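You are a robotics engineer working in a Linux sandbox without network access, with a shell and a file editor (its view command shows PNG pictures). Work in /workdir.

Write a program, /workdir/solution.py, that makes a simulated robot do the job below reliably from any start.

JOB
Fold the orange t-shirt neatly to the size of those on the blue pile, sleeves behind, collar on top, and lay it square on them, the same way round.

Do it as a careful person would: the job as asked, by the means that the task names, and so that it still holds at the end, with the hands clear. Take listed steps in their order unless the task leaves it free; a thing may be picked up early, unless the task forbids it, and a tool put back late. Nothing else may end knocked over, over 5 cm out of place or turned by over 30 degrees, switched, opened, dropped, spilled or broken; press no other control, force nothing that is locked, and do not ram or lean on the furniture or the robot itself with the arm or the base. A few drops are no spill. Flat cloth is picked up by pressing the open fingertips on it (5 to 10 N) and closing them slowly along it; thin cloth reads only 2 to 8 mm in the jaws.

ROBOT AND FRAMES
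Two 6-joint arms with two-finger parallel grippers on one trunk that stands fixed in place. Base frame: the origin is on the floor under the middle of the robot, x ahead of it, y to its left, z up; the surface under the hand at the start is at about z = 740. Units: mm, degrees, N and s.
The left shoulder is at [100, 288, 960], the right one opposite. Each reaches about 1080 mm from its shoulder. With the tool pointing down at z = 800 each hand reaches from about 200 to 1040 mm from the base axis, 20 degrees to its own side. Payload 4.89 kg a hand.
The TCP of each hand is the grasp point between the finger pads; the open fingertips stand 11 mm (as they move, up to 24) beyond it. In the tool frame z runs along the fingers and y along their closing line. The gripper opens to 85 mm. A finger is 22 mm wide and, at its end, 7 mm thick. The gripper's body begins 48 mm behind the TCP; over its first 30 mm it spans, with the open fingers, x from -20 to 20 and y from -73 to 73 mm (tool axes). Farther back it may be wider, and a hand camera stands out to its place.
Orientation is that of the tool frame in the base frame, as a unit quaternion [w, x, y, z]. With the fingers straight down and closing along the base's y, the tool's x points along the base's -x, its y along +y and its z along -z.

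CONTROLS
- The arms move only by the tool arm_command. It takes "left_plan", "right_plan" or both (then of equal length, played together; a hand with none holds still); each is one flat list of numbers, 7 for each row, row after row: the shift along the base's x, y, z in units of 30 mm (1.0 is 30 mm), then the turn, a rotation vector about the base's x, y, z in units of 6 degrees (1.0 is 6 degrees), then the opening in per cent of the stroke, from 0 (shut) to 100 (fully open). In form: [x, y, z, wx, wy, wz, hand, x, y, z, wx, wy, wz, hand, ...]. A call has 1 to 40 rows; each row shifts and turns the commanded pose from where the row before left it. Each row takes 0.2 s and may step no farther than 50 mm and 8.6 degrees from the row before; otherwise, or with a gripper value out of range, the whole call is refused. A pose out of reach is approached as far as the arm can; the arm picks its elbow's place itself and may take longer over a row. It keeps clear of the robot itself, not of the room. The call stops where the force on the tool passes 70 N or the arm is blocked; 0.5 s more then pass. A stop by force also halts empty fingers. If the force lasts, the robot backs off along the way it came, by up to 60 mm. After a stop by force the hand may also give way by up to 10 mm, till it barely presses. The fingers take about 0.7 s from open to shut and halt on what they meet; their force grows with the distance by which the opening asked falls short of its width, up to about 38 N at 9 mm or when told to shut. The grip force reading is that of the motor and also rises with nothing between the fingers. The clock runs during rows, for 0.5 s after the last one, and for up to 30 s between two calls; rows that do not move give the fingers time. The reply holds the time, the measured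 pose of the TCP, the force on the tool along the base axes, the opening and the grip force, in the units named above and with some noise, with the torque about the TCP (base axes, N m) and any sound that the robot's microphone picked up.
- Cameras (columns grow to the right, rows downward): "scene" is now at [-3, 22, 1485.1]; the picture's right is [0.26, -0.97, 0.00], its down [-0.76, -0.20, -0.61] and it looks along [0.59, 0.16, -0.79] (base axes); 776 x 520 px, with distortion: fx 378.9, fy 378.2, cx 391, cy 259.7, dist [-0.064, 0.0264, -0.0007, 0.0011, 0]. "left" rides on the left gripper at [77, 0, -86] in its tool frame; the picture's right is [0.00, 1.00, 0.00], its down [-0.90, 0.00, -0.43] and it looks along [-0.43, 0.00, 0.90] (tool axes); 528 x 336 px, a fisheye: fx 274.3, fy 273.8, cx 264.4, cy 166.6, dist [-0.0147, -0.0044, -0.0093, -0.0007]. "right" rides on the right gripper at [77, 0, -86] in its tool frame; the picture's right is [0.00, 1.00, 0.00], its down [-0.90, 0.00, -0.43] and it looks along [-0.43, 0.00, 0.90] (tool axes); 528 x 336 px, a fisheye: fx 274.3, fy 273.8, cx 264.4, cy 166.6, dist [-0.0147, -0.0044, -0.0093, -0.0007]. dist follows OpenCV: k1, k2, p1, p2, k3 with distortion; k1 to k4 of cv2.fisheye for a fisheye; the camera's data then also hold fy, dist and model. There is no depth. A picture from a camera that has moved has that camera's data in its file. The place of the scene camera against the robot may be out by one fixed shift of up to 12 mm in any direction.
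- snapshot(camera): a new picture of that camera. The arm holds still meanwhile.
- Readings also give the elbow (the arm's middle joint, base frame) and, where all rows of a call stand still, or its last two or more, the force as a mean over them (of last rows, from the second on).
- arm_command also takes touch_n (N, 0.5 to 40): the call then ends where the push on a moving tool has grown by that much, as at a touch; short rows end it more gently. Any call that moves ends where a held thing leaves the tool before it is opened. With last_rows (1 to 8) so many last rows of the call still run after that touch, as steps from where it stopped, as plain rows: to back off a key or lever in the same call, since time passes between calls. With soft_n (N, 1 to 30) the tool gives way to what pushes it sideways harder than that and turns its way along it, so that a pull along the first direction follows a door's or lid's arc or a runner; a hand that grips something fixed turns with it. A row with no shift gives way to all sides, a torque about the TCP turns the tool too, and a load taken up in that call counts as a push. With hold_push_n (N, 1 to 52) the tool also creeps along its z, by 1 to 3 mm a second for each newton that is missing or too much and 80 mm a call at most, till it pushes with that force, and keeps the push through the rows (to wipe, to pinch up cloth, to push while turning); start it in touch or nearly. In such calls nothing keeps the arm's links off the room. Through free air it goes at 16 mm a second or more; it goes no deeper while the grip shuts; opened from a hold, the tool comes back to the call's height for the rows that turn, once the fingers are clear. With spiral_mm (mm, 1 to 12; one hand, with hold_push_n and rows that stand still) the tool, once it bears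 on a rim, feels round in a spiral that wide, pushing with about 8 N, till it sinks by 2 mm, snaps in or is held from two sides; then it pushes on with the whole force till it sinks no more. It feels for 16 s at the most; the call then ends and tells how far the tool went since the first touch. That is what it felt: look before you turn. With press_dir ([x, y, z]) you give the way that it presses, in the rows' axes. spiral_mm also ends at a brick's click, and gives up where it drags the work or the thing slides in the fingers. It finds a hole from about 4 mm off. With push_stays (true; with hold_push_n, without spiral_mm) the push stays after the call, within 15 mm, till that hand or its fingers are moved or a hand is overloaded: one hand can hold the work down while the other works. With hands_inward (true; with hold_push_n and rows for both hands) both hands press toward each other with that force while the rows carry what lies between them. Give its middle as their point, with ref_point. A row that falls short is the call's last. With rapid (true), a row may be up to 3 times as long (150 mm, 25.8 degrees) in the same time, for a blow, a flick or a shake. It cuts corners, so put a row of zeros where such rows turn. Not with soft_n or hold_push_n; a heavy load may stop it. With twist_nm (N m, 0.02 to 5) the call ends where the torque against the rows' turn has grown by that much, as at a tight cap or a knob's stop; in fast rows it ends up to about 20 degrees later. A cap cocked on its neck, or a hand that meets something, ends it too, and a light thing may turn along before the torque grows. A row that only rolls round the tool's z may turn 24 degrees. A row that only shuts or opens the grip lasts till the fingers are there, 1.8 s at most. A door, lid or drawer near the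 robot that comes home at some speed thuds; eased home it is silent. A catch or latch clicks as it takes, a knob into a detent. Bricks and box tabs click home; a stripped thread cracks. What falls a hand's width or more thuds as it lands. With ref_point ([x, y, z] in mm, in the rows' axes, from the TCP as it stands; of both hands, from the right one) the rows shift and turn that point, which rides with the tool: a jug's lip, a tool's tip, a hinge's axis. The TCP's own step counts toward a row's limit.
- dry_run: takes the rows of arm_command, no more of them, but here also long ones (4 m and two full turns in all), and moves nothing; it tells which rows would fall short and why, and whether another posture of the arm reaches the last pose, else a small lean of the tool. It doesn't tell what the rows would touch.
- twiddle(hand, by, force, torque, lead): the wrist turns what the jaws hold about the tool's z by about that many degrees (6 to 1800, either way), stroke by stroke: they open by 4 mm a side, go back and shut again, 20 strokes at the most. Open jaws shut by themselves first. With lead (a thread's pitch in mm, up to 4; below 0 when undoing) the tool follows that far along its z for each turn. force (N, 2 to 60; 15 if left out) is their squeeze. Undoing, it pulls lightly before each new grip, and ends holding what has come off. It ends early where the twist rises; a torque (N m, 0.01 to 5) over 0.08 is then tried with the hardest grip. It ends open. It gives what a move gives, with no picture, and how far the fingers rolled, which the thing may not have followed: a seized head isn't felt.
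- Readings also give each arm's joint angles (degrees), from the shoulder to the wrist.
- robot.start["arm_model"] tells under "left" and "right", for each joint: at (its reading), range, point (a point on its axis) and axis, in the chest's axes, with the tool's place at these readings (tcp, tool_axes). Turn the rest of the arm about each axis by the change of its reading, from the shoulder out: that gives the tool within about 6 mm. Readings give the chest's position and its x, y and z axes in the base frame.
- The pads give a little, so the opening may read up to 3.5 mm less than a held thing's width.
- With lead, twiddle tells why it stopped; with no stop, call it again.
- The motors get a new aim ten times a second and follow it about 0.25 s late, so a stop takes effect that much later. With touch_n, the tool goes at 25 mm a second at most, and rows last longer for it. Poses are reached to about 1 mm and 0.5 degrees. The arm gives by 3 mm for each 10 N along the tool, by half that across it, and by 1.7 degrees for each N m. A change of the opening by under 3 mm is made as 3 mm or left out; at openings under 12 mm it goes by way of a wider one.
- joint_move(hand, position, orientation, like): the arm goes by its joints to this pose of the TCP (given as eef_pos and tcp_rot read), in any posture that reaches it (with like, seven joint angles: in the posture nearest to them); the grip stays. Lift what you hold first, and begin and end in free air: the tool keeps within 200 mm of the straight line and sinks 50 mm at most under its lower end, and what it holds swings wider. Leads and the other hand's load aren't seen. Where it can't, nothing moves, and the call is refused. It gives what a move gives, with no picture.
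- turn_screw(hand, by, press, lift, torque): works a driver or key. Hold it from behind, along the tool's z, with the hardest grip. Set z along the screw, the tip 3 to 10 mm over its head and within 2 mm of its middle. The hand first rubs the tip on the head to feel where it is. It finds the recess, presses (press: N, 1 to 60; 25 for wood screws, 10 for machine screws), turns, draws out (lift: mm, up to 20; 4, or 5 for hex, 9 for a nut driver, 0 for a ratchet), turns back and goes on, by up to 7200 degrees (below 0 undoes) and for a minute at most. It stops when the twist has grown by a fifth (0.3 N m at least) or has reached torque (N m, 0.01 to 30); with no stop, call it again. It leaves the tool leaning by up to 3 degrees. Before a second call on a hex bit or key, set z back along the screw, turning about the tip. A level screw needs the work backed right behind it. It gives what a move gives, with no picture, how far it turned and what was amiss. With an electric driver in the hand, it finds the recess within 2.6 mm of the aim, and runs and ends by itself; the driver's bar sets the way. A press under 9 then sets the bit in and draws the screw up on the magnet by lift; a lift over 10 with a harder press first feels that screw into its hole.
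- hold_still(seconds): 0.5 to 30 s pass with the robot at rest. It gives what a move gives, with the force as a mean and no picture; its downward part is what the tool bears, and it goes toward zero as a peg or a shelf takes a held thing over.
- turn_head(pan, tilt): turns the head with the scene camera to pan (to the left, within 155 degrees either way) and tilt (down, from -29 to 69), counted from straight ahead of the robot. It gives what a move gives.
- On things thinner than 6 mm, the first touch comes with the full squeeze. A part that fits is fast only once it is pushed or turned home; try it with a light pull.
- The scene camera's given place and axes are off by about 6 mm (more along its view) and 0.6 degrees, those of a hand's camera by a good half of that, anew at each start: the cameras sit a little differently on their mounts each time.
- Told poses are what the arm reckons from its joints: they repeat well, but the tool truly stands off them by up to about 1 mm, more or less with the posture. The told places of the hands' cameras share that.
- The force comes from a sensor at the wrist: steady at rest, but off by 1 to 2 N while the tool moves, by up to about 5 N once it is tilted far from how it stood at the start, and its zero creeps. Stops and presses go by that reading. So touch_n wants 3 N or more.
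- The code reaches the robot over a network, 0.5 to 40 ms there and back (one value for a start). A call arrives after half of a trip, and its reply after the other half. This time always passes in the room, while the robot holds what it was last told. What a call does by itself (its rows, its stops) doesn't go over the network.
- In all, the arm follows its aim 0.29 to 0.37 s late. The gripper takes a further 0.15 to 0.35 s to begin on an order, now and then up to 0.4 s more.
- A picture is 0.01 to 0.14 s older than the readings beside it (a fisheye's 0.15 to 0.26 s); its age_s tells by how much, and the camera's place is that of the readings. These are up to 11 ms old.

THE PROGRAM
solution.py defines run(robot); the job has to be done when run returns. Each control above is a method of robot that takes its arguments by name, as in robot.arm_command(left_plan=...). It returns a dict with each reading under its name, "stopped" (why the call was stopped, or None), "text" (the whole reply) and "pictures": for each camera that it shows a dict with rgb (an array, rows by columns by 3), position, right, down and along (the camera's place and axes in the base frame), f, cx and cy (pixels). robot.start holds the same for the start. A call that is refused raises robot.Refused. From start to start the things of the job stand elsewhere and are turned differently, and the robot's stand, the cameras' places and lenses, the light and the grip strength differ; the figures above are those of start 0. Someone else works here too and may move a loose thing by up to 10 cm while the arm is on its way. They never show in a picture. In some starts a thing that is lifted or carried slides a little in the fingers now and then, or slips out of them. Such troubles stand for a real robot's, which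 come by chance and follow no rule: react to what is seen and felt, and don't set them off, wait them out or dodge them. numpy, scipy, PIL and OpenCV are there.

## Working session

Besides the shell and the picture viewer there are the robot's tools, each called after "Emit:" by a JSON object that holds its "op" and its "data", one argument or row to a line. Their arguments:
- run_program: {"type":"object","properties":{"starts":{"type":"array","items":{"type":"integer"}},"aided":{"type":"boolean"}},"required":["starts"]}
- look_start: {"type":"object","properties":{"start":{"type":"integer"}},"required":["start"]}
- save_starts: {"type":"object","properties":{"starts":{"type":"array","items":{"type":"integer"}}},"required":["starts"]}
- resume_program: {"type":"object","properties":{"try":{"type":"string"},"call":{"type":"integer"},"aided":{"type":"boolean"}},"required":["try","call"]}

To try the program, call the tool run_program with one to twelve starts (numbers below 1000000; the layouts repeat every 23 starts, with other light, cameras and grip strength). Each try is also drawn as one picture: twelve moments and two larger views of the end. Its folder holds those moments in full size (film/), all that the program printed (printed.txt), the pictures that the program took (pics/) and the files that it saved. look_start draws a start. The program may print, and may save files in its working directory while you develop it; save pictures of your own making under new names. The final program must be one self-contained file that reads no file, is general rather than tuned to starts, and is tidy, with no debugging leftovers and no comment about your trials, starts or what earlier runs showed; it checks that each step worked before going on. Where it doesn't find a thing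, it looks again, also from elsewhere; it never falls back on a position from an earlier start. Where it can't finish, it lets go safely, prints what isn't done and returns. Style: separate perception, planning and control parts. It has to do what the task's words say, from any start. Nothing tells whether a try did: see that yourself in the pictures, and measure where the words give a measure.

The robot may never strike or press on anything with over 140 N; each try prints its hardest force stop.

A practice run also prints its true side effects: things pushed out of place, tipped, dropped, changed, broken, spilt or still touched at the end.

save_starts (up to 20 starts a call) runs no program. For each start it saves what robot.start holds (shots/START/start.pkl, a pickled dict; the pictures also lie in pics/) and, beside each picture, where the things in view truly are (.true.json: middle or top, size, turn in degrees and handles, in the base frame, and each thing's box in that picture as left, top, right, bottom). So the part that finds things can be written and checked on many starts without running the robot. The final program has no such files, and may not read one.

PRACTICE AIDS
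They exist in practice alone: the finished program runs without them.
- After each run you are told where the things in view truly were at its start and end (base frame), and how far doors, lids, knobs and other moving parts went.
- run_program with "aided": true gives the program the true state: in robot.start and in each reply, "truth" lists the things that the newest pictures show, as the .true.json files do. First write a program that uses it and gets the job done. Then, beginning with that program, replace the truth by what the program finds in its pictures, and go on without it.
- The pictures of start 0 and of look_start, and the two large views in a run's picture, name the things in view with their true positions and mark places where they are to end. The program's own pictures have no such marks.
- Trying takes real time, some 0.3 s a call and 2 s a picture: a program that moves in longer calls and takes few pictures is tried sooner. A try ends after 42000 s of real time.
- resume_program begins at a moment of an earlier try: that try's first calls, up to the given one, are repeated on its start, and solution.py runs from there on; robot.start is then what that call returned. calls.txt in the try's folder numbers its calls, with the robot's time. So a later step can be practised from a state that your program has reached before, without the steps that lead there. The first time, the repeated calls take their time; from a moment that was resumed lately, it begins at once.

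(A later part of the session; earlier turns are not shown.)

```bash
cd /workdir; cat f/c_find.py f/d_plan.py
```

```text
def seam_depth(view, frame, seam):
    """How much darker than both its sides a curved seam is, at the best place near where it is expected."""
    points, normals = frame.place(seam[0]), frame.direction(seam[1])
    shifts = frame.direction(np.stack(np.meshgrid(np.arange(-14, 15, 2.0), np.arange(-12, 13, 2.0)), -1).reshape(-1, 1, 2))
    depths = []
    for colours, _, _ in view.layers:
        shade = cv2.GaussianBlur(np.log(colours.sum(-1) + 20), (0, 0), 1.5 / view.cell)
        inner, on, outer = (view.at(points + shifts + offset * normals, shade) for offset in (-7, 0, 7))
        depths.append(np.percentile(np.minimum(inner, outer) - on, 40, axis=1).max())
    return float(max(depths))


def shows_front(view, shirt):
    """Whether the deep scoop of the collar's front lies on top."""
    return seam_depth(view, shirt, symmetric((24, 62), (45, 55), (63, 42), (75, 22), (80, 0))) > 0.008


def find_pile(pictures, table):
    """Roughly where the blue pile is, or None."""
    points = TopView(pictures, table, table, blue, PILE_HEIGHT, 4).blob()
    return points.mean(0) if len(points) * 4 ** 2 > 0.3 * PILE_TOP.prod() else None


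def measure_pile(picture, near, turn=None):
    """The pile's frame, or None if it is not seen clearly. Its collar tells the direction unless that is known."""
    view = TopView([picture], around(near, 270), None, blue, PILE_HEIGHT - 3, 1.5)
    points = view.blob(near)
    if len(points) < 500:
        return None
    middle, _, square = cv2.minAreaRect(points.astype(np.float32))
    turns = (square, square + 90) if turn is None else (turn + wrap(square - turn, 90),)
    pile, match = max((fit_outline(view, box(*PILE_TOP), Frame(middle, t), 21, 7.5) for t in turns),
                      key=lambda fit: fit[1])
    if turn is None:
        collar = symmetric((-105, 62), (-85, 56), (-72, 48), (-64, 40), (-50, 30), (-44, 15), (-43, 0))
        lead = seam_depth(view, pile, collar) - seam_depth(view, pile.moved(turn=180), collar)
        if abs(lead) < 0.012:
            return None
        pile = pile.moved(turn=180 * (lead < 0))
    return pile if match > 0.5 else None


def track_pile(pictures, pile):
    """The pile's frame, changed only if the pictures show clearly that it has been moved."""
    view = TopView(pictures, around(pile.origin, 300), None, blue, PILE_HEIGHT - 3, 2.5)
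    (moved, new), (_, old) = (fit_outline(view, box(*PILE_TOP), pile, *slack) for slack in ((112, 20), (7, 2.5)))
    return moved if new > max(old + 0.15, 0.45) else pile


def find_shirt(pictures, table):
    """Points all over the orange shirt, or None."""
    points = TopView(pictures, table, table, orange, 6, 3).blob()
    return points if 12000 < len(points) * 3 ** 2 < 260000 else None


def find_sleeves(view, laid, ends):
    """Each hand's sleeve tip and the way it points, in a shirt that two hands have laid down by two corners.

    laid points the way the hands went and ends are their last places. They held both sleeves, or a sleeve
    and the opposite corner of the hem. Returns None if the shirt looks like neither.
    """
    held = {hand: (ends[hand], laid.side(hand) * laid.axes[1]) for hand in HANDS}
    options = [(find_skirt(view, laid)[1], held)]
    for hand in HANDS:
        side = -laid.side(hand)
        sleeve, hem = mirror(SLEEVE_TIP, -side), mirror(HEM, side)
        turned = Frame((0, 0), angle(ends[OTHER[hand]] - ends[hand]) - angle(hem - sleeve))
        guess = Frame((ends["left"] + ends["right"]) / 2 - turned.place((sleeve + hem) / 2), turned.turn)
        line = [ARMPIT + (90, 0), ARMPIT, SLEEVE_END, SLEEVE_TIP, NECK, (12, 0), mirror(NECK)]
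        shirt, match = fit_outline(view, outline(mirror(line, side)[::side]), guess, 60, 20)
        loose = shirt.place(mirror(SLEEVE_TIP, side)), shirt.direction(mirror(heading(100), side))
        options.append((match, {**held, OTHER[hand]: loose}))
    match, sleeves = max(options, key=lambda option: option[0])
    return sleeves if match > 0.55 else None


def find_trailing_corner(view, laid):
    """The corner that hung lowest when the shirt was laid down, and so was in neither hand; None if it is not seen."""
    points = view.blob(laid.origin)
    return points[laid.local(points)[:, 0].argmin()] if len(points) else None


def find_skirt(view, laid):
    """The shirt's frame, from its lower half, after it was laid down by both sleeves; and how well that fits."""
    return fit_outline(view, symmetric((LENGTH, 0), HEM, HEM - (170, 0)), laid.moved((SLEEVE_TIP[0] + SLEEVE_END[0]) / 2, turn=180), 70, 15)


def find_collar(view, guess):
    """The shirt's frame, from its collar and shoulders, while the hem is still held up; and how well that fits."""
    return fit_outline(view, symmetric(0.6 * NECK + 0.4 * SLEEVE_TIP, NECK, (10, 25), (12, 0)), guess, 42, 5)


def find_halved(view, guess):
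    """The shirt's frame, from the corners of the body folded in half; and how well that fits."""
    side = HEM[1] + 6
    fold, hem = symmetric((FOLD + 8, 0), (FOLD + 8, side), (FOLD - 26, side)), symmetric((54, side), (28, side))
    return fit_outline(view, (np.vstack([fold[0], hem[0]]), np.vstack([fold[1], hem[1]])), guess, 21, 7.5)


def find_cuff(view, shirt, side):
    """A point on the outer edge of a sleeve, and that edge's normal; None if no sleeve stands out from the body."""
    along = np.arange(20, 231, 5.0)
    line = np.column_stack([along, np.full_like(along, 218 * side)])
    offsets, clear = view.edges(shirt.place(line), np.tile(side * shirt.axes[1], (len(along), 1)), 60, 14)
    out = 218 + offsets
    corners = np.where(clear > 0.4, np.clip(out, 165, 200), HEM[1])
    beyond = (out - np.interp(along, (30, 220), (np.median(corners[:5]), np.median(corners[-5:])))) * (clear > 0.4)
    along, out = along[beyond > 10], out[beyond > 10]
    if len(along) < 10 or np.sum(beyond > 20) < 5:
        return None
    middle = np.clip(155, along[3], along[-5])
    near = np.argsort(np.abs(along - middle))[:7]
    slope, there = np.polyfit(along[near] - middle, out[near], 1)
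    return shirt.place((middle, side * there)), shirt.direction(unit((-np.clip(slope, -0.6, 0.4), side)))


def measure_folded(picture, frame, table, height):
    """The folded shirt's middle, its size and how far anything sticks out of it; None if it is not seen.

    A sunlit edge may or may not be cloth, and beyond the table the ground looks like the shirt.
    Within that doubt, the edges are taken to be those of a shirt of the pile's size at the given frame.
    """
    def edges(points):
        low, high = np.percentile(frame.local(points), (1.5, 98.5), axis=0)
        return np.array([-low, high]) + 0.0155 * (high - low)

    views = [TopView([picture], around(frame.origin, 350), table, partial(orange, wary=wary), height) for wary in (True, False)]
    sure, likely = (view.blob(frame.origin) for view in views)
    if min(len(sure), len(likely)) < 1000:
        return None
    cells = views[0].xy
    due = edges(cells[on_pile(frame, cells) & inside(table, cells, 8)])
    found = np.clip(due, edges(sure), edges(likely))
    low, high = found - due
    stray = (np.array([-frame.local(sure), frame.local(sure)]).max(1) - found).max()
    return frame.moved(*(high - low) / 2), PILE_SIZE + low + high, stray


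# ---------------------------------------------------------------- Planning

def shoulder(hand):
    return np.array([60.0, 420.0 * SIDE[hand], 960.0])


def bearing(hand, xy):
    """The direction in which the arm reaches out to a place; as a yaw, the middle of the wrist's range."""
    return angle(np.asarray(xy)[:2] - shoulder(hand)[:2]) + 12 * SIDE[hand]


def tool_down(yaw=0.0, lean=(0.0, 0.0)):
    """Fingers down. At yaw 0 they close along y, the camera toward the robot; they point along lean (degrees)."""
    return (Rotation.from_rotvec([lean[1], -lean[0], 0], degrees=True)
            * Rotation.from_euler("z", yaw, degrees=True) * Rotation.from_quat([0, 1, 0, 0]))


class Pose:
    """The fingertips' place, the tool's yaw and lean, and the opening in mm (None: as it is)."""

    def __init__(self, tip, yaw, lean=(0.0, 0.0), opening=None):
        self.tip, self.yaw, self.lean, self.opening = np.array(tip, float), float(yaw), np.array(lean, float), opening

    def rotation(self):
        return tool_down(self.yaw, self.lean)

    def but(self, shift=(0, 0, 0), **changes):
        return Pose(**{**vars(self), "tip": self.tip + shift, **changes})


class Posture:
    """Where an arm's links stand, elbow up, for a pose of its tool. Its stretch spans upper arm and forearm."""

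    def __init__(self, hand, pose):
        self.tip, self.axes = pose.tip, pose.rotation().as_matrix()
        self.base, forward = shoulder(hand), self.axes[:, 2]
        self.wrist = self.tip - (242 + TIP) * forward
        reach = self.wrist - self.base
        swing = angle(reach) + SIDE[hand] * np.degrees(np.arcsin(min(134 / np.hypot(*reach[:2]), 1)))
        out, across = np.append(heading(swing), 0), np.append(heading(swing + 90), 0)
        self.knuckle = self.wrist - 100 * unit(np.cross(forward, across))
        ahead, up = (self.knuckle - self.base) @ out, self.knuckle[2] - self.base[2]
        self.stretch = np.hypot(ahead, up)
        rise = np.arctan2(up, ahead) + np.arccos(np.clip((425 ** 2 + self.stretch ** 2 - 392 ** 2) / (850 * self.stretch), -1, 1))
        self.elbow = self.base + 425 * (np.cos(rise) * out + [0, 0, np.sin(rise)])
        self.forearm_end = self.base + ahead * out + [0, 0, up]
        self.inset = -138 * SIDE[hand] * across

    def on_tool(self, x, y, z):
        return self.tip + self.axes @ [x, y, z - TIP]

    def rods(self, opening):
        """The arm and its gripper as rods (end, end, radius)."""
        tool = self.on_tool
        rods = [(self.base + self.inset, self.elbow + self.inset, 70), (self.elbow + self.inset, self.elbow, 75),
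                (self.elbow, self.forearm_end, 52), (self.forearm_end, self.knuckle, 55), (self.knuckle, self.wrist, 55),
                (self.wrist, tool(0, 0, -140), 50), (tool(0, 0, -140), tool(0, 0, -75), 40), (tool(60, 0, -105), tool(85, 0, -100), 30)]
        for side in (1, -1):
            pad = side * (opening / 2 + 5)
            rods += [(tool(0, pad, TIP - 10 - opening / 8), tool(0, pad, -20), 14), (tool(0, pad + 8 * side, -25), tool(0, 55 * side, -65), 22)]
        return rods

    def feasible(self):
        """Whether the arm gets there, with its camera clear of the table."""
        return 232 < self.stretch < 803 and self.on_tool(85, 0, -100)[2] > TABLE_Z + 45


def within_reach(hand, pose, limit=790):
    """The pose, leant outward or inward as far as the arm needs, and turned no farther than the wrist goes."""
    middle = bearing(hand, pose.tip)
    pose = pose.but(yaw=np.clip(pose.yaw, middle - 150, middle + 150))
    for _ in range(32):
        stretch = Posture(hand, pose).stretch
        if 240 < stretch < limit:
            break
        pose = pose.but(lean=pose.lean + heading(middle) * (3 if stretch > 500 else -3))
    return pose


def viewpoint(hand, xy, height):
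    """A pose that has the hand's camera at that height over a place, or aimed at it from as near as it gets."""
    inward = unit(shoulder(hand)[:2] - xy)
    for back in range(0, 600, 15):
        lean = np.degrees(np.arctan(-back * inward / height)) - (13, 0)
        camera = above(xy + back * inward - (15, 0), height)
        pose = Pose(camera - tool_down(0, lean).apply([77, 0, -86 - TIP]), 0, lean, 85.0)
        if Posture(hand, pose).stretch < 785:
            break
    return pose


def resting(hand):
    return Pose(above((520, 450 * SIDE[hand]), 320), 0)


def on_pile(pile, xy, margin=0.0):
    return (np.abs(pile.local(xy)) < PILE_SIZE / 2 + margin).all(-1)


def rim(pile):
    return pile.place(box(*PILE_SIZE)[0])


class Grip:
    """A pinch: the fingertips come down around centre and close along across.

    outward is the side of the gripped cloth that faces away from the other hand once it hangs.
    """
    thickness = base = scoop = 0.0
    yaw, spins = None, (0,)
    press, least = 7.0, 1.2  # the force on the cloth (N), and the least that the jaws should then read

    def approach(self, hand):
        """The pose in which the open fingers just touch, with the least lean that the arm allows."""
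        middle = bearing(hand, self.centre) if self.yaw is None else self.yaw
        choices = product(self.spins, range(-39, 40, 3), range(-12, 13, 3))
        for spin, sway, tilt in sorted(choices, key=lambda c: (c[0] / 4) ** 2 + c[1] ** 2 + 3 * (c[2] - self.scoop) ** 2):
            across = heading(angle(self.across) + spin)
            height = self.base + 2 + 0.2 * self.thickness + np.sin(np.radians(np.abs([sway, tilt]))) @ (11, self.opening / 2)
            pose = Pose(above(self.centre, height), middle + wrap(angle(across) + 90 - middle, 180),
                        sway * leftward(across) - tilt * across, self.opening)
            if Posture(hand, pose).feasible() and Posture(hand, pose.but((0, 0, 80))).feasible():
                return pose
        raise Setback("the cloth is out of the %s hand's reach" % hand)

    def deepen(self):
        """Takes in more cloth, after a pinch that did not hold."""


class TopGrip(Grip):
    """A pinch into the middle of the cloth that lies on the pile."""
    opening, spins, base, thickness = 50.0, range(-90, 91, 15), PILE_HEIGHT, 20.0

    def __init__(self, pile):
        self.centre, self.across, self.outward = pile.origin, pile.axes[1], pile.axes[0]

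    def aim(self, view):
        points = view.blob(self.centre)
        points = points[np.linalg.norm(points - self.centre, axis=1) < 70]
        if len(points) < 50:
            raise Setback("the cloth is not where it was")
        self.centre = points.mean(0)


class TipGrip(Grip):
    """A pinch around a tip of the cloth."""
    opening, spins = 40.0, range(-75, 91, 15)

    def __init__(self, tip, outward):
        self.centre, self.across, self.outward = tip - 17 * outward, leftward(outward), outward

    @classmethod
    def farthest(cls, points, way):
        """The grip of the tip that lies farthest along a way."""
        depth = (points @ way).max() - points @ way
        tip = points[depth < 8].mean(0)
        near = points[(depth < 45) & (np.linalg.norm(points - tip, axis=1) < 70)]
        return cls(tip, unit(tip - near.mean(0) + 2 * way) if len(near) else way)

    def aim(self, view):
        points = view.blob(self.centre)
        points = points[np.linalg.norm(points - self.centre, axis=1) < 60]
        if len(points) < 50 or ((points - self.centre) @ self.outward).max() > 55:
            raise Setback("the cloth's tip is not where it was")
        self.centre = self.farthest(points, self.outward).centre


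class EdgeGrip(Grip):
    """A pinch across an edge of the cloth: one finger comes down by gap beside it, the other by bite on it.

    across is that edge's normal. At a corner, end is the normal of the other edge, which is margin away.
    """

    def __init__(self, edge, across, end=None, margin=16.0, bite=24.0, gap=7.0, **more):
        self.edge, self.across, self.outward = edge, across, across
        self.end, self.margin, self.bite, self.gap = end, margin, bite, gap
        vars(self).update(more)

    @property
    def centre(self):
        return self.edge - self.across * (self.bite - self.gap) / 2

    @property
    def opening(self):
        return self.bite + self.gap

    def aim(self, view):
        def offset(point, normal):
            offsets, clear = view.edges(point + np.outer([-6, 0, 6], leftward(normal)), np.array([normal] * 3), 22)
            return normal * np.median(offsets) * (np.median(clear) > 0.55)

        for _ in range(2):
            self.edge = self.edge + offset(self.edge, self.across)
            if self.end is not None:
                self.edge = self.edge + offset(self.edge - 0.8 * self.bite * self.across + self.margin * self.end, self.end)
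        if view.at(self.edge - np.outer([10, 20, 30], self.across)).max() < -0.3:
            raise Setback("the cloth's edge is not where it was")

    def deepen(self):
        self.bite += 8


def choose_corner(points, hand, pile, hint):
    """The grip of a tip that stands out, away from the pile, on the hand's own side or near a hint."""
    middle = points.mean(0)
    offsets = points - middle
    score = np.linalg.norm(offsets, axis=1)
    score += 0.25 * SIDE[hand] * offsets[:, 1] if hint is None else -0.8 * np.linalg.norm(points - hint, axis=1)
    score -= 300 * on_pile(pile, points, 40) + 3 * np.maximum(np.linalg.norm(points - shoulder(hand)[:2], axis=1) - 990, 0)
    tip = points[score.argmax()]
    near = points[np.linalg.norm(points - tip, axis=1) < 60]
    return TipGrip.farthest(near, unit(tip - middle))


def pair(frame, yaws, along, height, span, lean=(0.0, 0.0)):
    """Poses of both hands, span apart across a frame."""
    return {hand: within_reach(hand, Pose(above(frame.place((along, frame.side(hand) * span / 2)), height), yaws[hand], lean))
            for hand in HANDS}


def together(poses):
    return {hand: [both[hand] for both in poses] for hand in HANDS}


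class Layout:
    """Where the work is done: in a lane on the free side of the pile, which the lead hand works on."""

    def __init__(self, table, pile, lead=None):
        self.table = table
        self.lead = lead or ("left" if pile.origin[1] < (table[2] + table[3]) / 2 else "right")
        self.other, self.free = OTHER[self.lead], SIDE[self.lead]
        self.pile_rim = rim(pile)
        self.y = self.free * max((self.free * self.pile_rim[:, 1]).max() + 285, 0)
        self.x = max(table[0] + 30, 425)
        # The last fold turns the shirt over, so it is laid out the opposite way to those on the pile.
        self.turn = 0 if pile.axes[0][0] < 0 else 180
        near, far = Frame((self.x, self.y), 180), Frame((self.x + 350, self.y), 0)
        self.first_lay, self.second_lay = (near, far) if self.turn == 0 else (far, near)

    def rope(self, hand):
        """The way on which one hand lays the hanging shirt down across the lane, as (place, height)."""
        x = max(self.table[0] + 140, 570)
        way = ((-200, 600), (-185, 500), (170, 130), (330, 20)) if hand == self.lead else ((60, 600), (50, 500), (-120, 150), (-200, 20))
        return [(np.array([x, self.y + self.free * y]), height) for y, height in way]

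    def folding_place(self):
        """The shirt's frame that keeps it on the table and off the pile, and asks the least of the arms."""
        corners = np.array([(-5, 60), (-5, 180), SLEEVE_TIP + (0, 15), SLEEVE_END + (10, 20), (330, 190)])
        corners = np.vstack([corners, mirror(corners)])
        # Along, to the side, and the reach that the arm has there without leaning; how much that counts.
        tasks = np.array([(FOLD, 85, 880, 3), (155, 235, 900, 2), (150, -25, 900, 1), (325, 160, 880, 0.5), (-DRAG, 160, 760, 0.4)])

        def cost(frame):
            places = frame.place(corners)
            total = 0.12 * (frame.turn - self.turn) ** 2 + 0.02 * abs(frame.origin[1] - self.y)
            total += 10 * np.maximum(np.array(self.table)[[0, 2]] + 25 - places, 0).sum()
            total += 10 * np.maximum(places + 25 - np.array(self.table)[[1, 3]], 0).sum()
            pile = frame.local(self.pile_rim)
            needed = np.interp(pile[:, 0], [-220, -120, -20, 220, 260, 350, 400], [0, 200, 280, 285, 220, 220, 0])
            total += 10 * max((needed - np.abs(pile[:, 1])).max(), 0)
            for hand in HANDS:
                hands = frame.place(mirror(tasks[:, :2], frame.side(hand)))
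                reach = np.linalg.norm(hands - shoulder(hand)[:2], axis=1)
                total += (np.maximum(reach - tasks[:, 2], 0) + np.maximum(385 - reach, 0) + np.maximum(385 - hands[:, 0], 0)) @ tasks[:, 3]
            return total

        start = self.x + (0 if self.turn == 0 else 300)
        choices = product(range(-20, 181, 20), range(-100, 61, 20), range(-20, 21, 5))
        return min((Frame((start + dx, self.y + self.free * dy), self.turn + turn) for dx, dy, turn in choices), key=cost)


def side_fold(hand, start, shirt, grip, height, slant):
    """The arc that takes a pinched cuff over to the other side, and the way in which the hand then leaves.

    At its end the fingers point back by slant, so that the cuff falls flat.
    """
    side = shirt.side(hand)
    held = mirror(shirt.local(start.tip[:2] - grip.opening / 2 * grip.across), side)
    end = above(shirt.place((held[0], side * (2 * CREASE + 17 - held[1]))), height)
    onward = shirt.direction(mirror(shirt.axes @ grip.across))
    spin, rise = wrap(angle(onward) - angle(grip.across), 180), 0.31 * distance(start.tip, end)
    arc = []
    for t in np.linspace(0, np.pi, 7)[1:]:
        part = (1 - np.cos(t)) / 2
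        tip = start.tip + (end - start.tip) * part + [0, 0, rise * np.sin(t)]
        arc.append(within_reach(hand, Pose(tip, start.yaw + spin * t / np.pi, start.lean * (1 - part) - slant * part * onward)))
    return arc, onward


def stacking(pile, yaws, length, span, depths, slant=0):
    """Each hand's poses that set the hanging package's collar end on the pile's and lower the rest along it.

    depths tell how much of its length each hand has gathered. The fingers come to point back by slant,
    or by as much of it as the arms have room for.
    """
    start, lean, paths = -length / 2 - 26, -slant * pile.axes[0], {}
    for hand in HANDS:
        hanging = length - depths[hand]
        end = start + hanging
        way = ((start - 15, hanging + 42, 0), (start - 3, hanging - 5, 0), (start + 0.4 * hanging, 0.68 * hanging, 0.3),
               (end - 35, 60, 0.7), (end - 3, 20, 1), (end + 25, 15, 1), (end + 56, 15, 1))
        *paths[hand], leaving = [pair(pile, yaws, along, PILE_HEIGHT + height, span, part * lean)[hand] for along, height, part in way]
        if slant > 0 and np.any(leaving.lean != lean):
            return stacking(pile, yaws, length, span, depths, slant - 6)
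    return paths


def pats(hand, pile):
    """Poses in which the open fingertips press the shirt on the pile flat."""
    middle = bearing(hand, pile.origin)
    spots = [(along, left) for along, way in ((-65, 1), (0, -1), (62, 1)) for left in (25 * way, -25 * way)]
    return [within_reach(hand, Pose(above(pile.place(spot), PILE_HEIGHT + 1), middle + wrap(pile.turn - middle, 180), opening=85.0))
            for spot in spots]


def stacking_place(table, pile, shirt):
    """The pile's frame, slid toward the robot and the folded shirt as far as both hands need to reach over it."""
    yaws = {hand: wrap(pile.turn, 180) - 90 * SIDE[hand] for hand in HANDS}
    toward = np.sign([-pile.axes[0][0], pile.local(shirt.origin)[1]])
    best, least = pile, np.inf
    for slide in sorted(product(range(0, 241, 20), range(0, 181, 20)), key=sum):
        place = pile.moved(*toward * slide)
        overhang = table[0] - rim(place)[:, 0].min()
        cost = 0.5 * sum(slide) + 40 * np.count_nonzero(slide) + any(slide) * 0.25 * max(overhang, 0) ** 2
        if cost >= least or inside((-20, 280, -130, 130), shirt.local(rim(place))).any():
            continue
        paths = stacking(place, yaws, 245, 185, dict.fromkeys(HANDS, 20))
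        cost += max(8 * max(np.linalg.norm(pose.lean) - easy, 0) + 1000 * (not Posture(hand, pose).feasible())
                    for hand in HANDS for pose, easy in zip(paths[hand], (55, 49, 40, 30, 22, 20)))
        if cost < least:
            best, least = place, cost
    return best


def push(pile, axis, by):
    """A hand, its poses and how far they slide the pile along one of its axes: by, or as much of it as the hand can."""
    way = pile.axes[axis] * np.sign(by)
    strokes = []
    for hand in HANDS:
        poses, done = [], 0.0
        yaw = bearing(hand, pile.origin) + wrap(angle(way) - bearing(hand, pile.origin), 180)
        for along in [-30, *np.linspace(0, abs(by), 6)]:
            place = pile.origin + way * (along - PILE_SIZE[axis] / 2 - 9)
            options = (Pose(above(place, abs(lean) / 6 - 6), yaw, way * lean, 85.0) for lean in (21, 14, 28, 7, 0, -7, -14, -21))
            pose = next((p for p in options if Posture(hand, p).feasible() and Posture(hand, p.but((0, 0, 100))).feasible()), None)
            if pose is None:
                break
            poses.append(pose)
            done = max(along, 0)
        merit = done + sum(pose.lean @ way for pose in poses) / 10 - distance(pile.origin, shoulder(hand)) / 100
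        strokes.append((merit, hand, poses, done * np.sign(by)))
    return max(strokes, key=lambda stroke: stroke[0])[1:]
```

```bash
cd /workdir; cat f/e_act.py
```

```text
# ---------------------------------------------------------------- Control

class Arms:
    """Moves both hands through poses, and takes pictures."""

    def __init__(self, robot):
        self.robot, self.reading = robot, robot.start
        self.opening = {hand: self.width(hand) if self.width(hand) > 15 else 0.0 for hand in HANDS}

    def width(self, hand):
        return self.reading[hand + "_gripper_width"]

    def force(self, hand):
        return np.array(self.reading[hand + "_wrist_force"], float)

    def holds(self, hand):
        return self.opening[hand] == 0 and self.width(hand) > 0.6

    def pose(self, hand):
        w, x, y, z = self.reading[hand + "_tcp_rot"]
        rotation = Rotation.from_quat([x, y, z, w])
        forward = rotation.apply([0, 0, 1])
        tip = np.array(self.reading[hand + "_eef_pos"], float) + TIP * forward
        lean = unit(forward[:2]) * np.degrees(np.arccos(np.clip(-forward[2], -1, 1)))
        yaw = -(tool_down(0, lean).inv() * rotation).as_rotvec(degrees=True)[2]
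        middle = bearing(hand, tip)
        return Pose(tip, middle + wrap(yaw - middle), lean)

    def move(self, paths, step=48.0, settle=0):
        """Takes the hands through lists of poses (None: stay), side by side, and tells whether they arrived."""
        paths = {hand: path if isinstance(path, list) else [path] for hand, path in paths.items()}
        now, rows = {hand: self.pose(hand) for hand in paths}, {hand: [] for hand in paths}
        for k in range(max(map(len, paths.values()))):
            goal = {hand: path[k] if k < len(path) and path[k] else now[hand] for hand, path in paths.items()}
            count = max(self._rows_needed(now[hand], goal[hand], step) for hand in paths)
            for hand in paths:
                if goal[hand].opening is not None:
                    self.opening[hand] = goal[hand].opening
                rows[hand] += self._rows(now[hand], goal[hand], count, self.opening[hand])
            now = goal
        for hand in paths:
            rows[hand] += [[0.0] * 6 + rows[hand][-1][6:]] * settle
        for first in range(0, max(map(len, rows.values())), 40):
            plans = {hand + "_plan": np.ravel(rows[hand][first:first + 40]).tolist() for hand in rows}
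            self.reading = self.robot.arm_command(rapid=step > 48, **plans)
            if self.reading["stopped"]:
                break
        return all(np.linalg.norm(self.pose(hand).tip - now[hand].tip) < 15 for hand in paths)

    @staticmethod
    def _rows_needed(a, b, step):
        tilt = np.linalg.norm(b.lean - a.lean)
        way = np.linalg.norm(b.tip - a.tip) + TIP * np.radians(tilt)
        turn = abs(b.yaw - a.yaw) * (1 + tilt / 400) + tilt
        return int(max(1, np.ceil(way / step), np.ceil(turn / (step / 5 if step > 48 else 8))))

    @staticmethod
    def _rows(a, b, count, opening):
        parts = np.linspace(0, 1, count + 1)
        turns = [tool_down(a.yaw + t * (b.yaw - a.yaw), a.lean + t * (b.lean - a.lean)) for t in parts]
        places = [a.tip + t * (b.tip - a.tip) - TIP * turn.apply([0, 0, 1]) for t, turn in zip(parts, turns)]
        return [[*((places[i + 1] - places[i]) / 30), *((turns[i + 1] * turns[i].inv()).as_rotvec(degrees=True) / 6),
                 min(100.0, opening / 0.85)] for i in range(count)]

    def turn_head(self, pan, tilt):
        self.reading = self.robot.turn_head(pan=pan, tilt=tilt)

    def pictures(self, *cameras):
        bodies = [rod for hand in HANDS for rod in Posture(hand, self.pose(hand)).rods(self.width(hand))]
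        return [dict(self.robot.snapshot(camera=name)["pictures"][name], bodies=bodies) for name in cameras]

    def look(self, places, height):
        """Pictures from the hands' cameras over the given places, the hands kept apart."""
        places = {hand: np.array(xy, float) for hand, xy in places.items()}
        if len(places) == 2:
            gap = max(270 - places["left"][1] + places["right"][1], 0)
            places = {hand: xy + (0, SIDE[hand] * gap / 2) for hand, xy in places.items()}
        self.move({hand: viewpoint(hand, xy, height) for hand, xy in places.items()}, 110, 1)
        return self.pictures(*places)


class Hands(Arms):
    """Pinches, carries and lets go of cloth."""

    def __init__(self, robot):
        super().__init__(robot)
        self.twist = dict.fromkeys(HANDS, 0.0)

    def reach(self, paths, step=48.0, settle=0):
        """A move that has to arrive, and with whatever the hands hold."""
        holding = [hand for hand in HANDS if self.holds(hand)]
        arrived = self.move(paths, step, settle)
        for hand in holding:
            if self.opening[hand] == 0 and not self.holds(hand):
                raise Setback("the cloth slipped out of the %s hand" % hand)
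        if not arrived:
            raise Setback("a hand did not get where it should")

    def pinch(self, grips, table, tries=3):
        """Aims each grip from just above it, presses the open fingertips on the cloth and closes them."""
        for deeper in range(tries):
            touch = {hand: grip.approach(hand) for hand, grip in grips.items()}
            self.reach({hand: pose.but((0, 0, 80)) for hand, pose in touch.items()}, 110, 1)
            for (hand, grip), picture in zip(grips.items(), self.pictures(*grips)):
                grip.aim(TopView([picture], around(grip.centre, 140), table, height=2 + grip.base + grip.thickness, cell=1.5))
                touch[hand] = within_reach(hand, touch[hand].but(tip=np.append(grip.centre, touch[hand].tip[2] - deeper)), 808)
                self.twist[hand] = touch[hand].yaw - angle(grip.outward)
            idle = {hand: self.force(hand)[2] for hand in grips}
            self.reach({hand: [pose.but((0, 0, z)) for z in (44, 32, 20, 8, 0)] for hand, pose in touch.items()})
            rise = {hand: np.clip(0.3 * (self.force(hand)[2] - idle[hand] - grip.press), -2.5 - 0.2 * grip.thickness, 8)
                    for hand, grip in grips.items()}
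            self.move({hand: self.pose(hand).but((0, 0, rise[hand]), opening=0.0) for hand in grips})
            if max(map(self.width, grips)) > 13:
                self.move({hand: self.pose(hand) for hand in grips})
            grips = {hand: grip for hand, grip in grips.items()
                     if not self.holds(hand) or (self.width(hand) < grip.least and deeper < tries - 1)}
            if not grips:
                return
            self.move({hand: [self.pose(hand).but(opening=30.0), self.pose(hand).but((0, 0, 60))] for hand in grips}, 60)
            for grip in grips.values():
                grip.deepen()
        raise Setback("the fingers did not get hold of the cloth")

    def release(self, ways, brush=0.0):
        """Opens the hands and takes them away and up; first, level, by brush, to stroke the cloth flat."""
        paths = {}
        for hand, way in ways.items():
            pose = self.pose(hand)
            steps = ((brush / 2, 0), (brush, 0)) if brush else ((8, 12),)
            paths[hand] = [pose.but(opening=24.0)] + [within_reach(hand, pose.but((*(way * along), up)))
                                                      for along, up in (*steps, (brush + 12, 45), (brush + 12, 110))]
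        self.move(paths)

    def facing(self, hand, outward):
        """The yaw that turns the outer side of the held cloth that way."""
        yaw = self.pose(hand).yaw
        return yaw + wrap(self.twist[hand] + angle(outward) - yaw)

    def yaws(self, frame):
        return {hand: self.facing(hand, frame.side(hand) * frame.axes[1]) for hand in HANDS}

    def span(self):
        return distance(self.pose("left").tip, self.pose("right").tip)

    def tension(self):
        """How hard the cloth draws the hands together, apart from the sensors' offset."""
        return (self.force("right") - self.force("left")) @ unit(self.pose("left").tip - self.pose("right").tip) / 2

    def tauten(self, poses):
        """Takes the hands apart through pairs of poses until the cloth between them is taut.

        Returns how many steps that took and by how much the tension grew.
        """
        slack = self.tension()
        for steps, both in enumerate(poses, 1):
            self.reach(both)
            if self.tension() > slack + 0.7:
                break
        return steps, self.tension() - slack

    def hang(self, frame, along, height, span, step):
        """Lifts the cloth to hang across a frame and spreads it by steps until it is just taut. Returns the yaws and the span."""
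        yaws = self.yaws(frame)
        top = pair(frame, yaws, along, height, span)
        now = {hand: self.pose(hand) for hand in HANDS}
        lifted = {hand: within_reach(hand, pose.but((*(0.3 * (top[hand].tip - pose.tip)[:2]), max(200 + TABLE_Z - pose.tip[2], 0))))
                  for hand, pose in now.items()}
        self.reach(together([lifted, top]), 80, 1)
        steps, tension = self.tauten([pair(frame, yaws, along, height, span + step * k) for k in range(1, 8)])
        return yaws, span + step * (steps - np.clip(0.4 * (tension - 1.5), 0, 1))

    def lay(self, frame, length, span):
        """Lets the cloth hang taut and draws it down onto the table. Returns where the hands end."""
        yaws, span = self.hang(frame, -length - 50, length + 50, span, 25)
        way = ((-length - 35, length - 5), (-0.45 * length, 0.33 * length), (-50, 28), (0, 14))
        self.reach(together([pair(frame, yaws, along, height, span) for along, height in way]))
        return {hand: self.pose(hand).tip[:2] for hand in HANDS}
```

```bash
cd /workdir; cat f/g_job.py
```

```text
# ---------------------------------------------------------------- The job

class Job:
    """The steps of the job. Each checks its result and raises Setback if the shirt has to be taken up anew."""

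    def __init__(self, robot):
        self.hands = Hands(robot)
        self.table = self.pile = self.layout = None
        self.home = None  # where the pile stood before it was slid
        self.hint = None  # near which place the shirt is best taken up

    def attempt(self):
        if self.layout is None or not self.hands.holds(self.layout.lead):
            self.take_corner()
        self.take_opposite_corner()
        self.take_sleeves()
        self.take_hem()
        shirt, grips = self.take_cuffs(self.fold_in_half())
        self.fold_sides(shirt, grips)
        self.stack(shirt)
        self.smooth()
        self.inspect()

    def view(self, pictures, height=2.0):
        """The shirt as the pictures show it. Notes it if they also show that the pile has been moved."""
        self.follow_pile(pictures)
        return TopView(pictures, self.table, self.table, orange, height)

    def follow_pile(self, pictures):
        if self.pile:
            self.place_pile(track_pile(pictures, self.pile))

    def place_pile(self, pile):
        self.pile, self.layout = pile, Layout(self.table, pile, self.layout and self.layout.lead)

    def survey(self):
        """Finds the table, the pile and the shirt, from further places if need be. Returns the last two."""
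        pictures = []
        for pan, x, y in ((0, 620, 330), (25, 850, 400), (-25, 500, 200)):
            self.hands.turn_head(pan, 45)
            pictures += self.hands.look({hand: (x, y * SIDE[hand]) for hand in HANDS}, 540) + self.hands.pictures("scene")
            self.table = self.table or find_table(pictures)
            if self.table:
                pile, shirt = find_pile(pictures, self.table), find_shirt(pictures, self.table)
                if shirt is not None and (pile is not None or self.pile):
                    self.follow_pile(pictures)
                    return pile, shirt
        raise Setback("the pile or the shirt is not to be seen")

    def measure_pile(self, near):
        """Looks at the pile from above, from other places too if need be."""
        hand = "left" if near[1] > (self.table[2] + self.table[3]) / 2 else "right"
        for shift, height in (((0, 0), 420), ((-50, 0), 340), ((40, 50 * SIDE[hand]), 500)):
            picture, = self.hands.look({hand: near + shift}, height)
            pile = measure_pile(picture, near, self.pile and self.pile.turn)
            if pile:
                return self.place_pile(pile)
        raise Setback("the pile is not seen clearly")

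    def take_corner(self):
        hands = self.hands
        pile, shirt = self.survey()
        if self.pile is None:
            self.measure_pile(pile)
        lead, other = self.layout.lead, self.layout.other
        if on_pile(self.pile, shirt, 40).mean() > 0.75:
            hands.move({lead: resting(lead), other: viewpoint(other, self.pile.origin, 420)}, 110)
            hands.pinch({other: TopGrip(self.pile)}, self.table)
            self.put_down(other)
            _, shirt = self.survey()
        target = shirt.mean(0) if self.hint is None else (shirt.mean(0) + self.hint) / 2
        hands.move({other: resting(other), lead: viewpoint(lead, target, 420)}, 110, 1)
        points = self.view(hands.pictures(lead), 6).blob(shirt.mean(0))
        hint, self.hint = self.hint, None
        if len(points) < 1000:
            raise Setback("the shirt is not seen clearly")
        hands.pinch({lead: choose_corner(points, lead, self.pile, hint)}, self.table)

    def lay_rope(self, hand, watch):
        """Lets the shirt hang from one hand and lays it down at full length; the other hand goes to watch."""
        hands, way = self.hands, self.layout.rope(hand)
        yaw = hands.facing(hand, way[-1][0] - way[0][0])
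        top, *down = [within_reach(hand, Pose(above(place, height), yaw)) for place, height in way]
        pose = hands.pose(hand)
        lifted = within_reach(hand, pose.but((0, 0, max(TABLE_Z + 250 - pose.tip[2], 0))))
        hands.reach({hand: [lifted, top], OTHER[hand]: [None, resting(OTHER[hand])]}, 80, 1)
        hands.reach({hand: down, OTHER[hand]: [None, None, watch]}, 48, 1)

    def put_down(self, hand):
        """Lays down the shirt that one hand holds and lets go. Its far end is then a corner to take it up by."""
        self.lay_rope(hand, None)
        self.hands.release({hand: np.array([0.0, SIDE[hand]])})
        self.hint = self.layout.rope(hand)[0][0] + (0, 60 * self.layout.free)

    def take_opposite_corner(self):
        lead, other = self.layout.lead, self.layout.other
        way = np.array([0.0, SIDE[other]])
        self.lay_rope(lead, viewpoint(other, self.layout.rope(lead)[0][0] - 60 * way, 450))
        points = self.view(self.hands.pictures(other), 4).blob()
        if len(points) < 1000:
            points = self.view(self.hands.look({other: self.layout.rope(lead)[0][0]}, 540) + self.hands.pictures("scene"), 4).blob()
        if len(points) < 1000:
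            raise Setback("the shirt's far end is not to be seen")
        grip = TipGrip.farthest(points, way)
        if on_pile(self.pile, grip.centre, 25):
            raise Setback("the shirt's far end lies at the pile")
        if distance(grip.centre, self.hands.pose(lead).tip) < 370:
            self.hands.release({lead: -way})
            self.hint = grip.centre
            raise Setback("the shirt hung doubled")
        self.hands.pinch({other: grip}, self.table)

    def take_sleeves(self):
        hands, lead, other, laid = self.hands, self.layout.lead, self.layout.other, self.layout.first_lay
        ends = hands.lay(laid, 320, min(hands.span() - 10, 490))
        hands.release({other: unit(laid.direction((1, laid.side(other))))})
        view = self.view(hands.look({other: laid.place((-190, 60 * laid.side(other)))}, 520))
        sleeves = find_sleeves(view, laid, ends)
        if sleeves is None or distance(sleeves[lead][0], ends[lead]) > 60:
            hands.release({lead: unit(laid.direction((1, laid.side(lead))))})
        if sleeves is None:
            self.hint = find_trailing_corner(view, laid)
            raise Setback("the shirt did not open out")
        hands.pinch({hand: TipGrip(*sleeves[hand]) for hand in HANDS if not hands.holds(hand)}, self.table)

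    def take_hem(self):
        hands, laid = self.hands, self.layout.second_lay
        ends = hands.lay(laid, 360, 425)
        hands.release({hand: unit(laid.direction((1, laid.side(hand)))) for hand in HANDS})
        self.hint = ends[self.layout.lead]
        shirt, match = find_skirt(self.view(hands.look(dict.fromkeys(HANDS, laid.place((-220, 0))), 500)), laid)
        if match < 0.45:
            raise Setback("the shirt's hem does not lie flat")
        self.hint = None
        hands.pinch({hand: EdgeGrip(shirt.place(mirror(HEM - (16, 0), shirt.side(hand))), shirt.side(hand) * shirt.axes[1], shirt.axes[0])
                     for hand in HANDS}, self.table)

    def fold_in_half(self):
        """Draws the shirt onto the table collar first and takes its hem back onto its shoulders. Returns the shirt's frame."""
        hands, place = self.hands, self.layout.folding_place()
        yaws, span = hands.hang(place, -DRAG, LENGTH + 40, 305, 10)
        way = ((20 - DRAG, LENGTH - 6), (200 - DRAG, 325), (375 - DRAG, 200), (325, 200), (255, 170))
        watch = {hand: within_reach(hand, pose.but(yaw=pose.yaw - 62 * place.side(hand), lean=(-9, -8 * SIDE[hand])))
                 for hand, pose in pair(place, yaws, 200, 155, span).items()}
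        hands.reach(together([pair(place, yaws, along, height, span) for along, height in way] + [watch]), 48, 1)
        view = self.view(hands.pictures(*HANDS))
        collar, match = find_collar(view, place.moved(15))
        shirt = Frame(collar.origin, angle(place.place((325, 0)) - collar.origin)) if match > 0.5 else place.moved(15)
        yaws, end = hands.yaws(shirt), 2 * FOLD - LENGTH + 23
        hands.reach(together([pair(shirt, yaws, along, height, span) for along, height in ((end + 90, 120), (end + 25, 55), (end, 14))]))
        hands.release({hand: unit(shirt.direction((-1, 2 * shirt.side(hand)))) for hand in HANDS})
        if match > 0.5 and shows_front(view, collar):
            self.hint = shirt.place(mirror(SLEEVE_TIP, shirt.side(self.layout.other)))
            raise Setback("the shirt lies face up")
        self.hint = shirt.place(mirror(SLEEVE_TIP, shirt.side(self.layout.lead)))
        if match <= 0.5:
            raise Setback("the shirt's collar does not lie flat")
        return shirt

    def take_cuffs(self, shirt):
        """Pinches both sleeves. Returns the shirt's frame and the grips."""
        view = self.view(self.hands.look(dict.fromkeys(HANDS, shirt.place((130, 0))), 450))
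        shirt, match = find_halved(view, shirt)
        cuffs = {hand: find_cuff(view, shirt, shirt.side(hand)) for hand in HANDS}
        if match < 0.35 or None in cuffs.values():
            raise Setback("the halved shirt does not lie flat")
        grips = {hand: EdgeGrip(*cuff) for hand, cuff in cuffs.items()}
        self.hands.pinch(grips, self.table)
        self.hint = None
        return shirt, grips

    def fold_sides(self, shirt, grips):
        """One hand holds its cuff while the other takes its side over the middle; then the first follows."""
        hands, lead, other = self.hands, self.layout.lead, self.layout.other
        for hand, height, slant in ((lead, 16, 0), (other, 25, 33)):
            arc, onward = side_fold(hand, hands.pose(hand), shirt, grips[hand], height, slant)
            hands.reach({hand: arc}, 60)
            hands.release({hand: onward}, 40)
            if hand == lead:
                hands.move({lead: viewpoint(lead, shirt.place((120, 430 * shirt.side(lead))), 420)}, 110)

    def slide_pile(self, goal, axes):
        """Pushes the pile to a place, along one of its axes after the other, with the open fingers low on its side."""
        hands = self.hands
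        for axis in np.repeat(axes, 2):
            by = self.pile.local(goal)[axis]
            hand, poses, done = push(self.pile, axis, by)
            if abs(done) < 15:
                continue
            start, way = poses[0], self.pile.axes[axis]
            hands.move({OTHER[hand]: resting(OTHER[hand]), hand: [None, within_reach(hand, start.but((0, 0, 160)))]}, 110)
            hands.reach({hand: [start.but((0, 0, 45)), start]}, 24)
            if not hands.move({hand: poses[1:]}, 18):
                done += (hands.pose(hand).tip - poses[-1].tip)[:2] @ way
            hands.move({hand: [within_reach(hand, hands.pose(hand).but((*(-np.sign(by) * away * way), up)))
                               for away, up in ((25, 6), (40, 160))]}, 60)
            self.place_pile(Frame(self.pile.origin + done * way, self.pile.turn))
        if distance(self.pile.origin, goal) > 30:
            raise Setback("the pile could not be slid")

    def stack(self, shirt):
        """Takes the package by its folded end and lays it over onto the pile, slid into reach if need be."""
        hands, lead, other = self.hands, self.layout.lead, self.layout.other
        self.measure_pile(self.pile.origin)
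        goal = stacking_place(self.table, self.pile, shirt).origin
        if distance(goal, self.pile.origin) > 15:
            self.home = self.home or self.pile
            self.slide_pile(goal, (0, 1))
            self.measure_pile(self.pile.origin)
        due = shirt.moved(PILE_SIZE[0] / 2)
        hands.move({other: viewpoint(other, self.pile.origin, 420), lead: viewpoint(lead, due.origin, 420)}, 110, 1)
        pictures = hands.pictures(lead, other)
        self.follow_pile(pictures)
        measures = measure_folded(pictures[0], due, self.table, 12)
        if measures is None:
            raise Setback("the folded shirt is not to be seen")
        package, (length, width), _ = measures
        if np.abs((length, width) - PILE_SIZE).max() > 30:
            raise Setback("the folded shirt measures %.0f by %.0f mm" % (length, width))
        fold = package.moved(length / 2)
        grips = {}
        for hand in HANDS:
            side = fold.side(hand)
            grips[hand] = EdgeGrip(fold.place((0, side * (width / 2 - 22))), fold.axes[0], side * fold.axes[1], 20, 29, 7,
                                   outward=side * fold.axes[1], thickness=8, scoop=9, yaw=-90 * SIDE[hand], press=10, least=3.0)
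        hands.pinch(grips, self.table)
        span, yaws, depths = hands.span(), hands.yaws(fold), {hand: grip.bite - 8 for hand, grip in grips.items()}
        lift = together([pair(fold, yaws, along, height, span + wider)
                         for along, height, wider in ((-15, 30, 3), (-80, 160, 10), (-190, length + 30, 16))])
        over = stacking(self.pile, hands.yaws(self.pile), length, span + 18, depths)
        hands.reach({hand: lift[hand] + over[hand][:1] for hand in HANDS}, 70, 1)
        self.follow_pile(hands.pictures(*HANDS))
        hands.reach(stacking(self.pile, hands.yaws(self.pile), length, span + 18, depths, 36), 40)
        hands.release(dict.fromkeys(HANDS, self.pile.axes[0]), 30)

    def smooth(self):
        """Pats the shirt flat on the pile."""
        hands, lead, other = self.hands, self.layout.lead, self.layout.other
        poses = pats(other, self.pile)
        hands.move({lead: resting(lead), other: [None, poses[0].but((0, 0, 100))]}, 110)
        for pose in poses:
            hands.move({other: [pose.but((0, 0, 55)), pose.but((0, 0, 18)), pose]})
            hands.move({other: pose.but((0, 0, 55))}, 60)

    def inspect(self):
        """Measures the shirt against the pile under it."""
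        measures = measure_folded(*self.hands.look({self.layout.other: self.pile.origin}, 460), self.pile, self.table, PILE_HEIGHT + 8)
        if measures is None:
            raise Setback("the shirt is not on the pile")
        middle, size, stray = measures
        off = (np.abs(self.pile.local(middle.origin)) + np.abs(size - PILE_SIZE) / 2).max()
        print("The shirt measures %.0f by %.0f mm and lies within %.0f mm of the pile's edges." % (*size, off))
        if max(*np.abs(size - PILE_SIZE), off) > 22 or stray > 16:
            raise Setback("the shirt does not lie square on the pile")

    def recover(self, keep):
        """After a setback, leaves the shirt in the lead hand if that still holds it and may keep it, else on the table."""
        hands = self.hands
        holder = self.layout and next((hand for hand in (self.layout.lead, self.layout.other) if hands.holds(hand)), None)
        free = {hand: unit(shoulder(hand)[:2] - hands.pose(hand).tip[:2]) for hand in HANDS
                if hand != holder and (hands.opening[hand] == 0 or hands.pose(hand).tip[2] < TABLE_Z + 100)}
        if free:
            hands.release(free)
        if holder and not (keep and holder == self.layout.lead):
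            try:
                self.put_down(holder)
            except Setback as setback:
                print("Setback: %s." % setback)
                hands.release({holder: np.array([0.0, SIDE[holder]])})

    def leave(self):
        """Pushes the pile back to where it stood, and takes the hands away."""
        try:
            if self.home:
                self.slide_pile(self.home.origin, (1, 0))
        except Setback as setback:
            print("Not done: the pile is not back in its place, as %s." % setback)
        self.hands.move({hand: resting(hand) for hand in HANDS}, 110)


def run(robot):
    job, last = Job(robot), None
    for tries_left in reversed(range(ATTEMPTS)):
        try:
            job.attempt()
            break
        except (Setback, robot.Refused) as setback:
            print("Setback: %s." % setback)
            job.recover(keep=tries_left > 0 and str(setback) != last)
            last = str(setback)
    else:
        print("Not done: the shirt does not lie folded on the pile.")
    job.leave()
```

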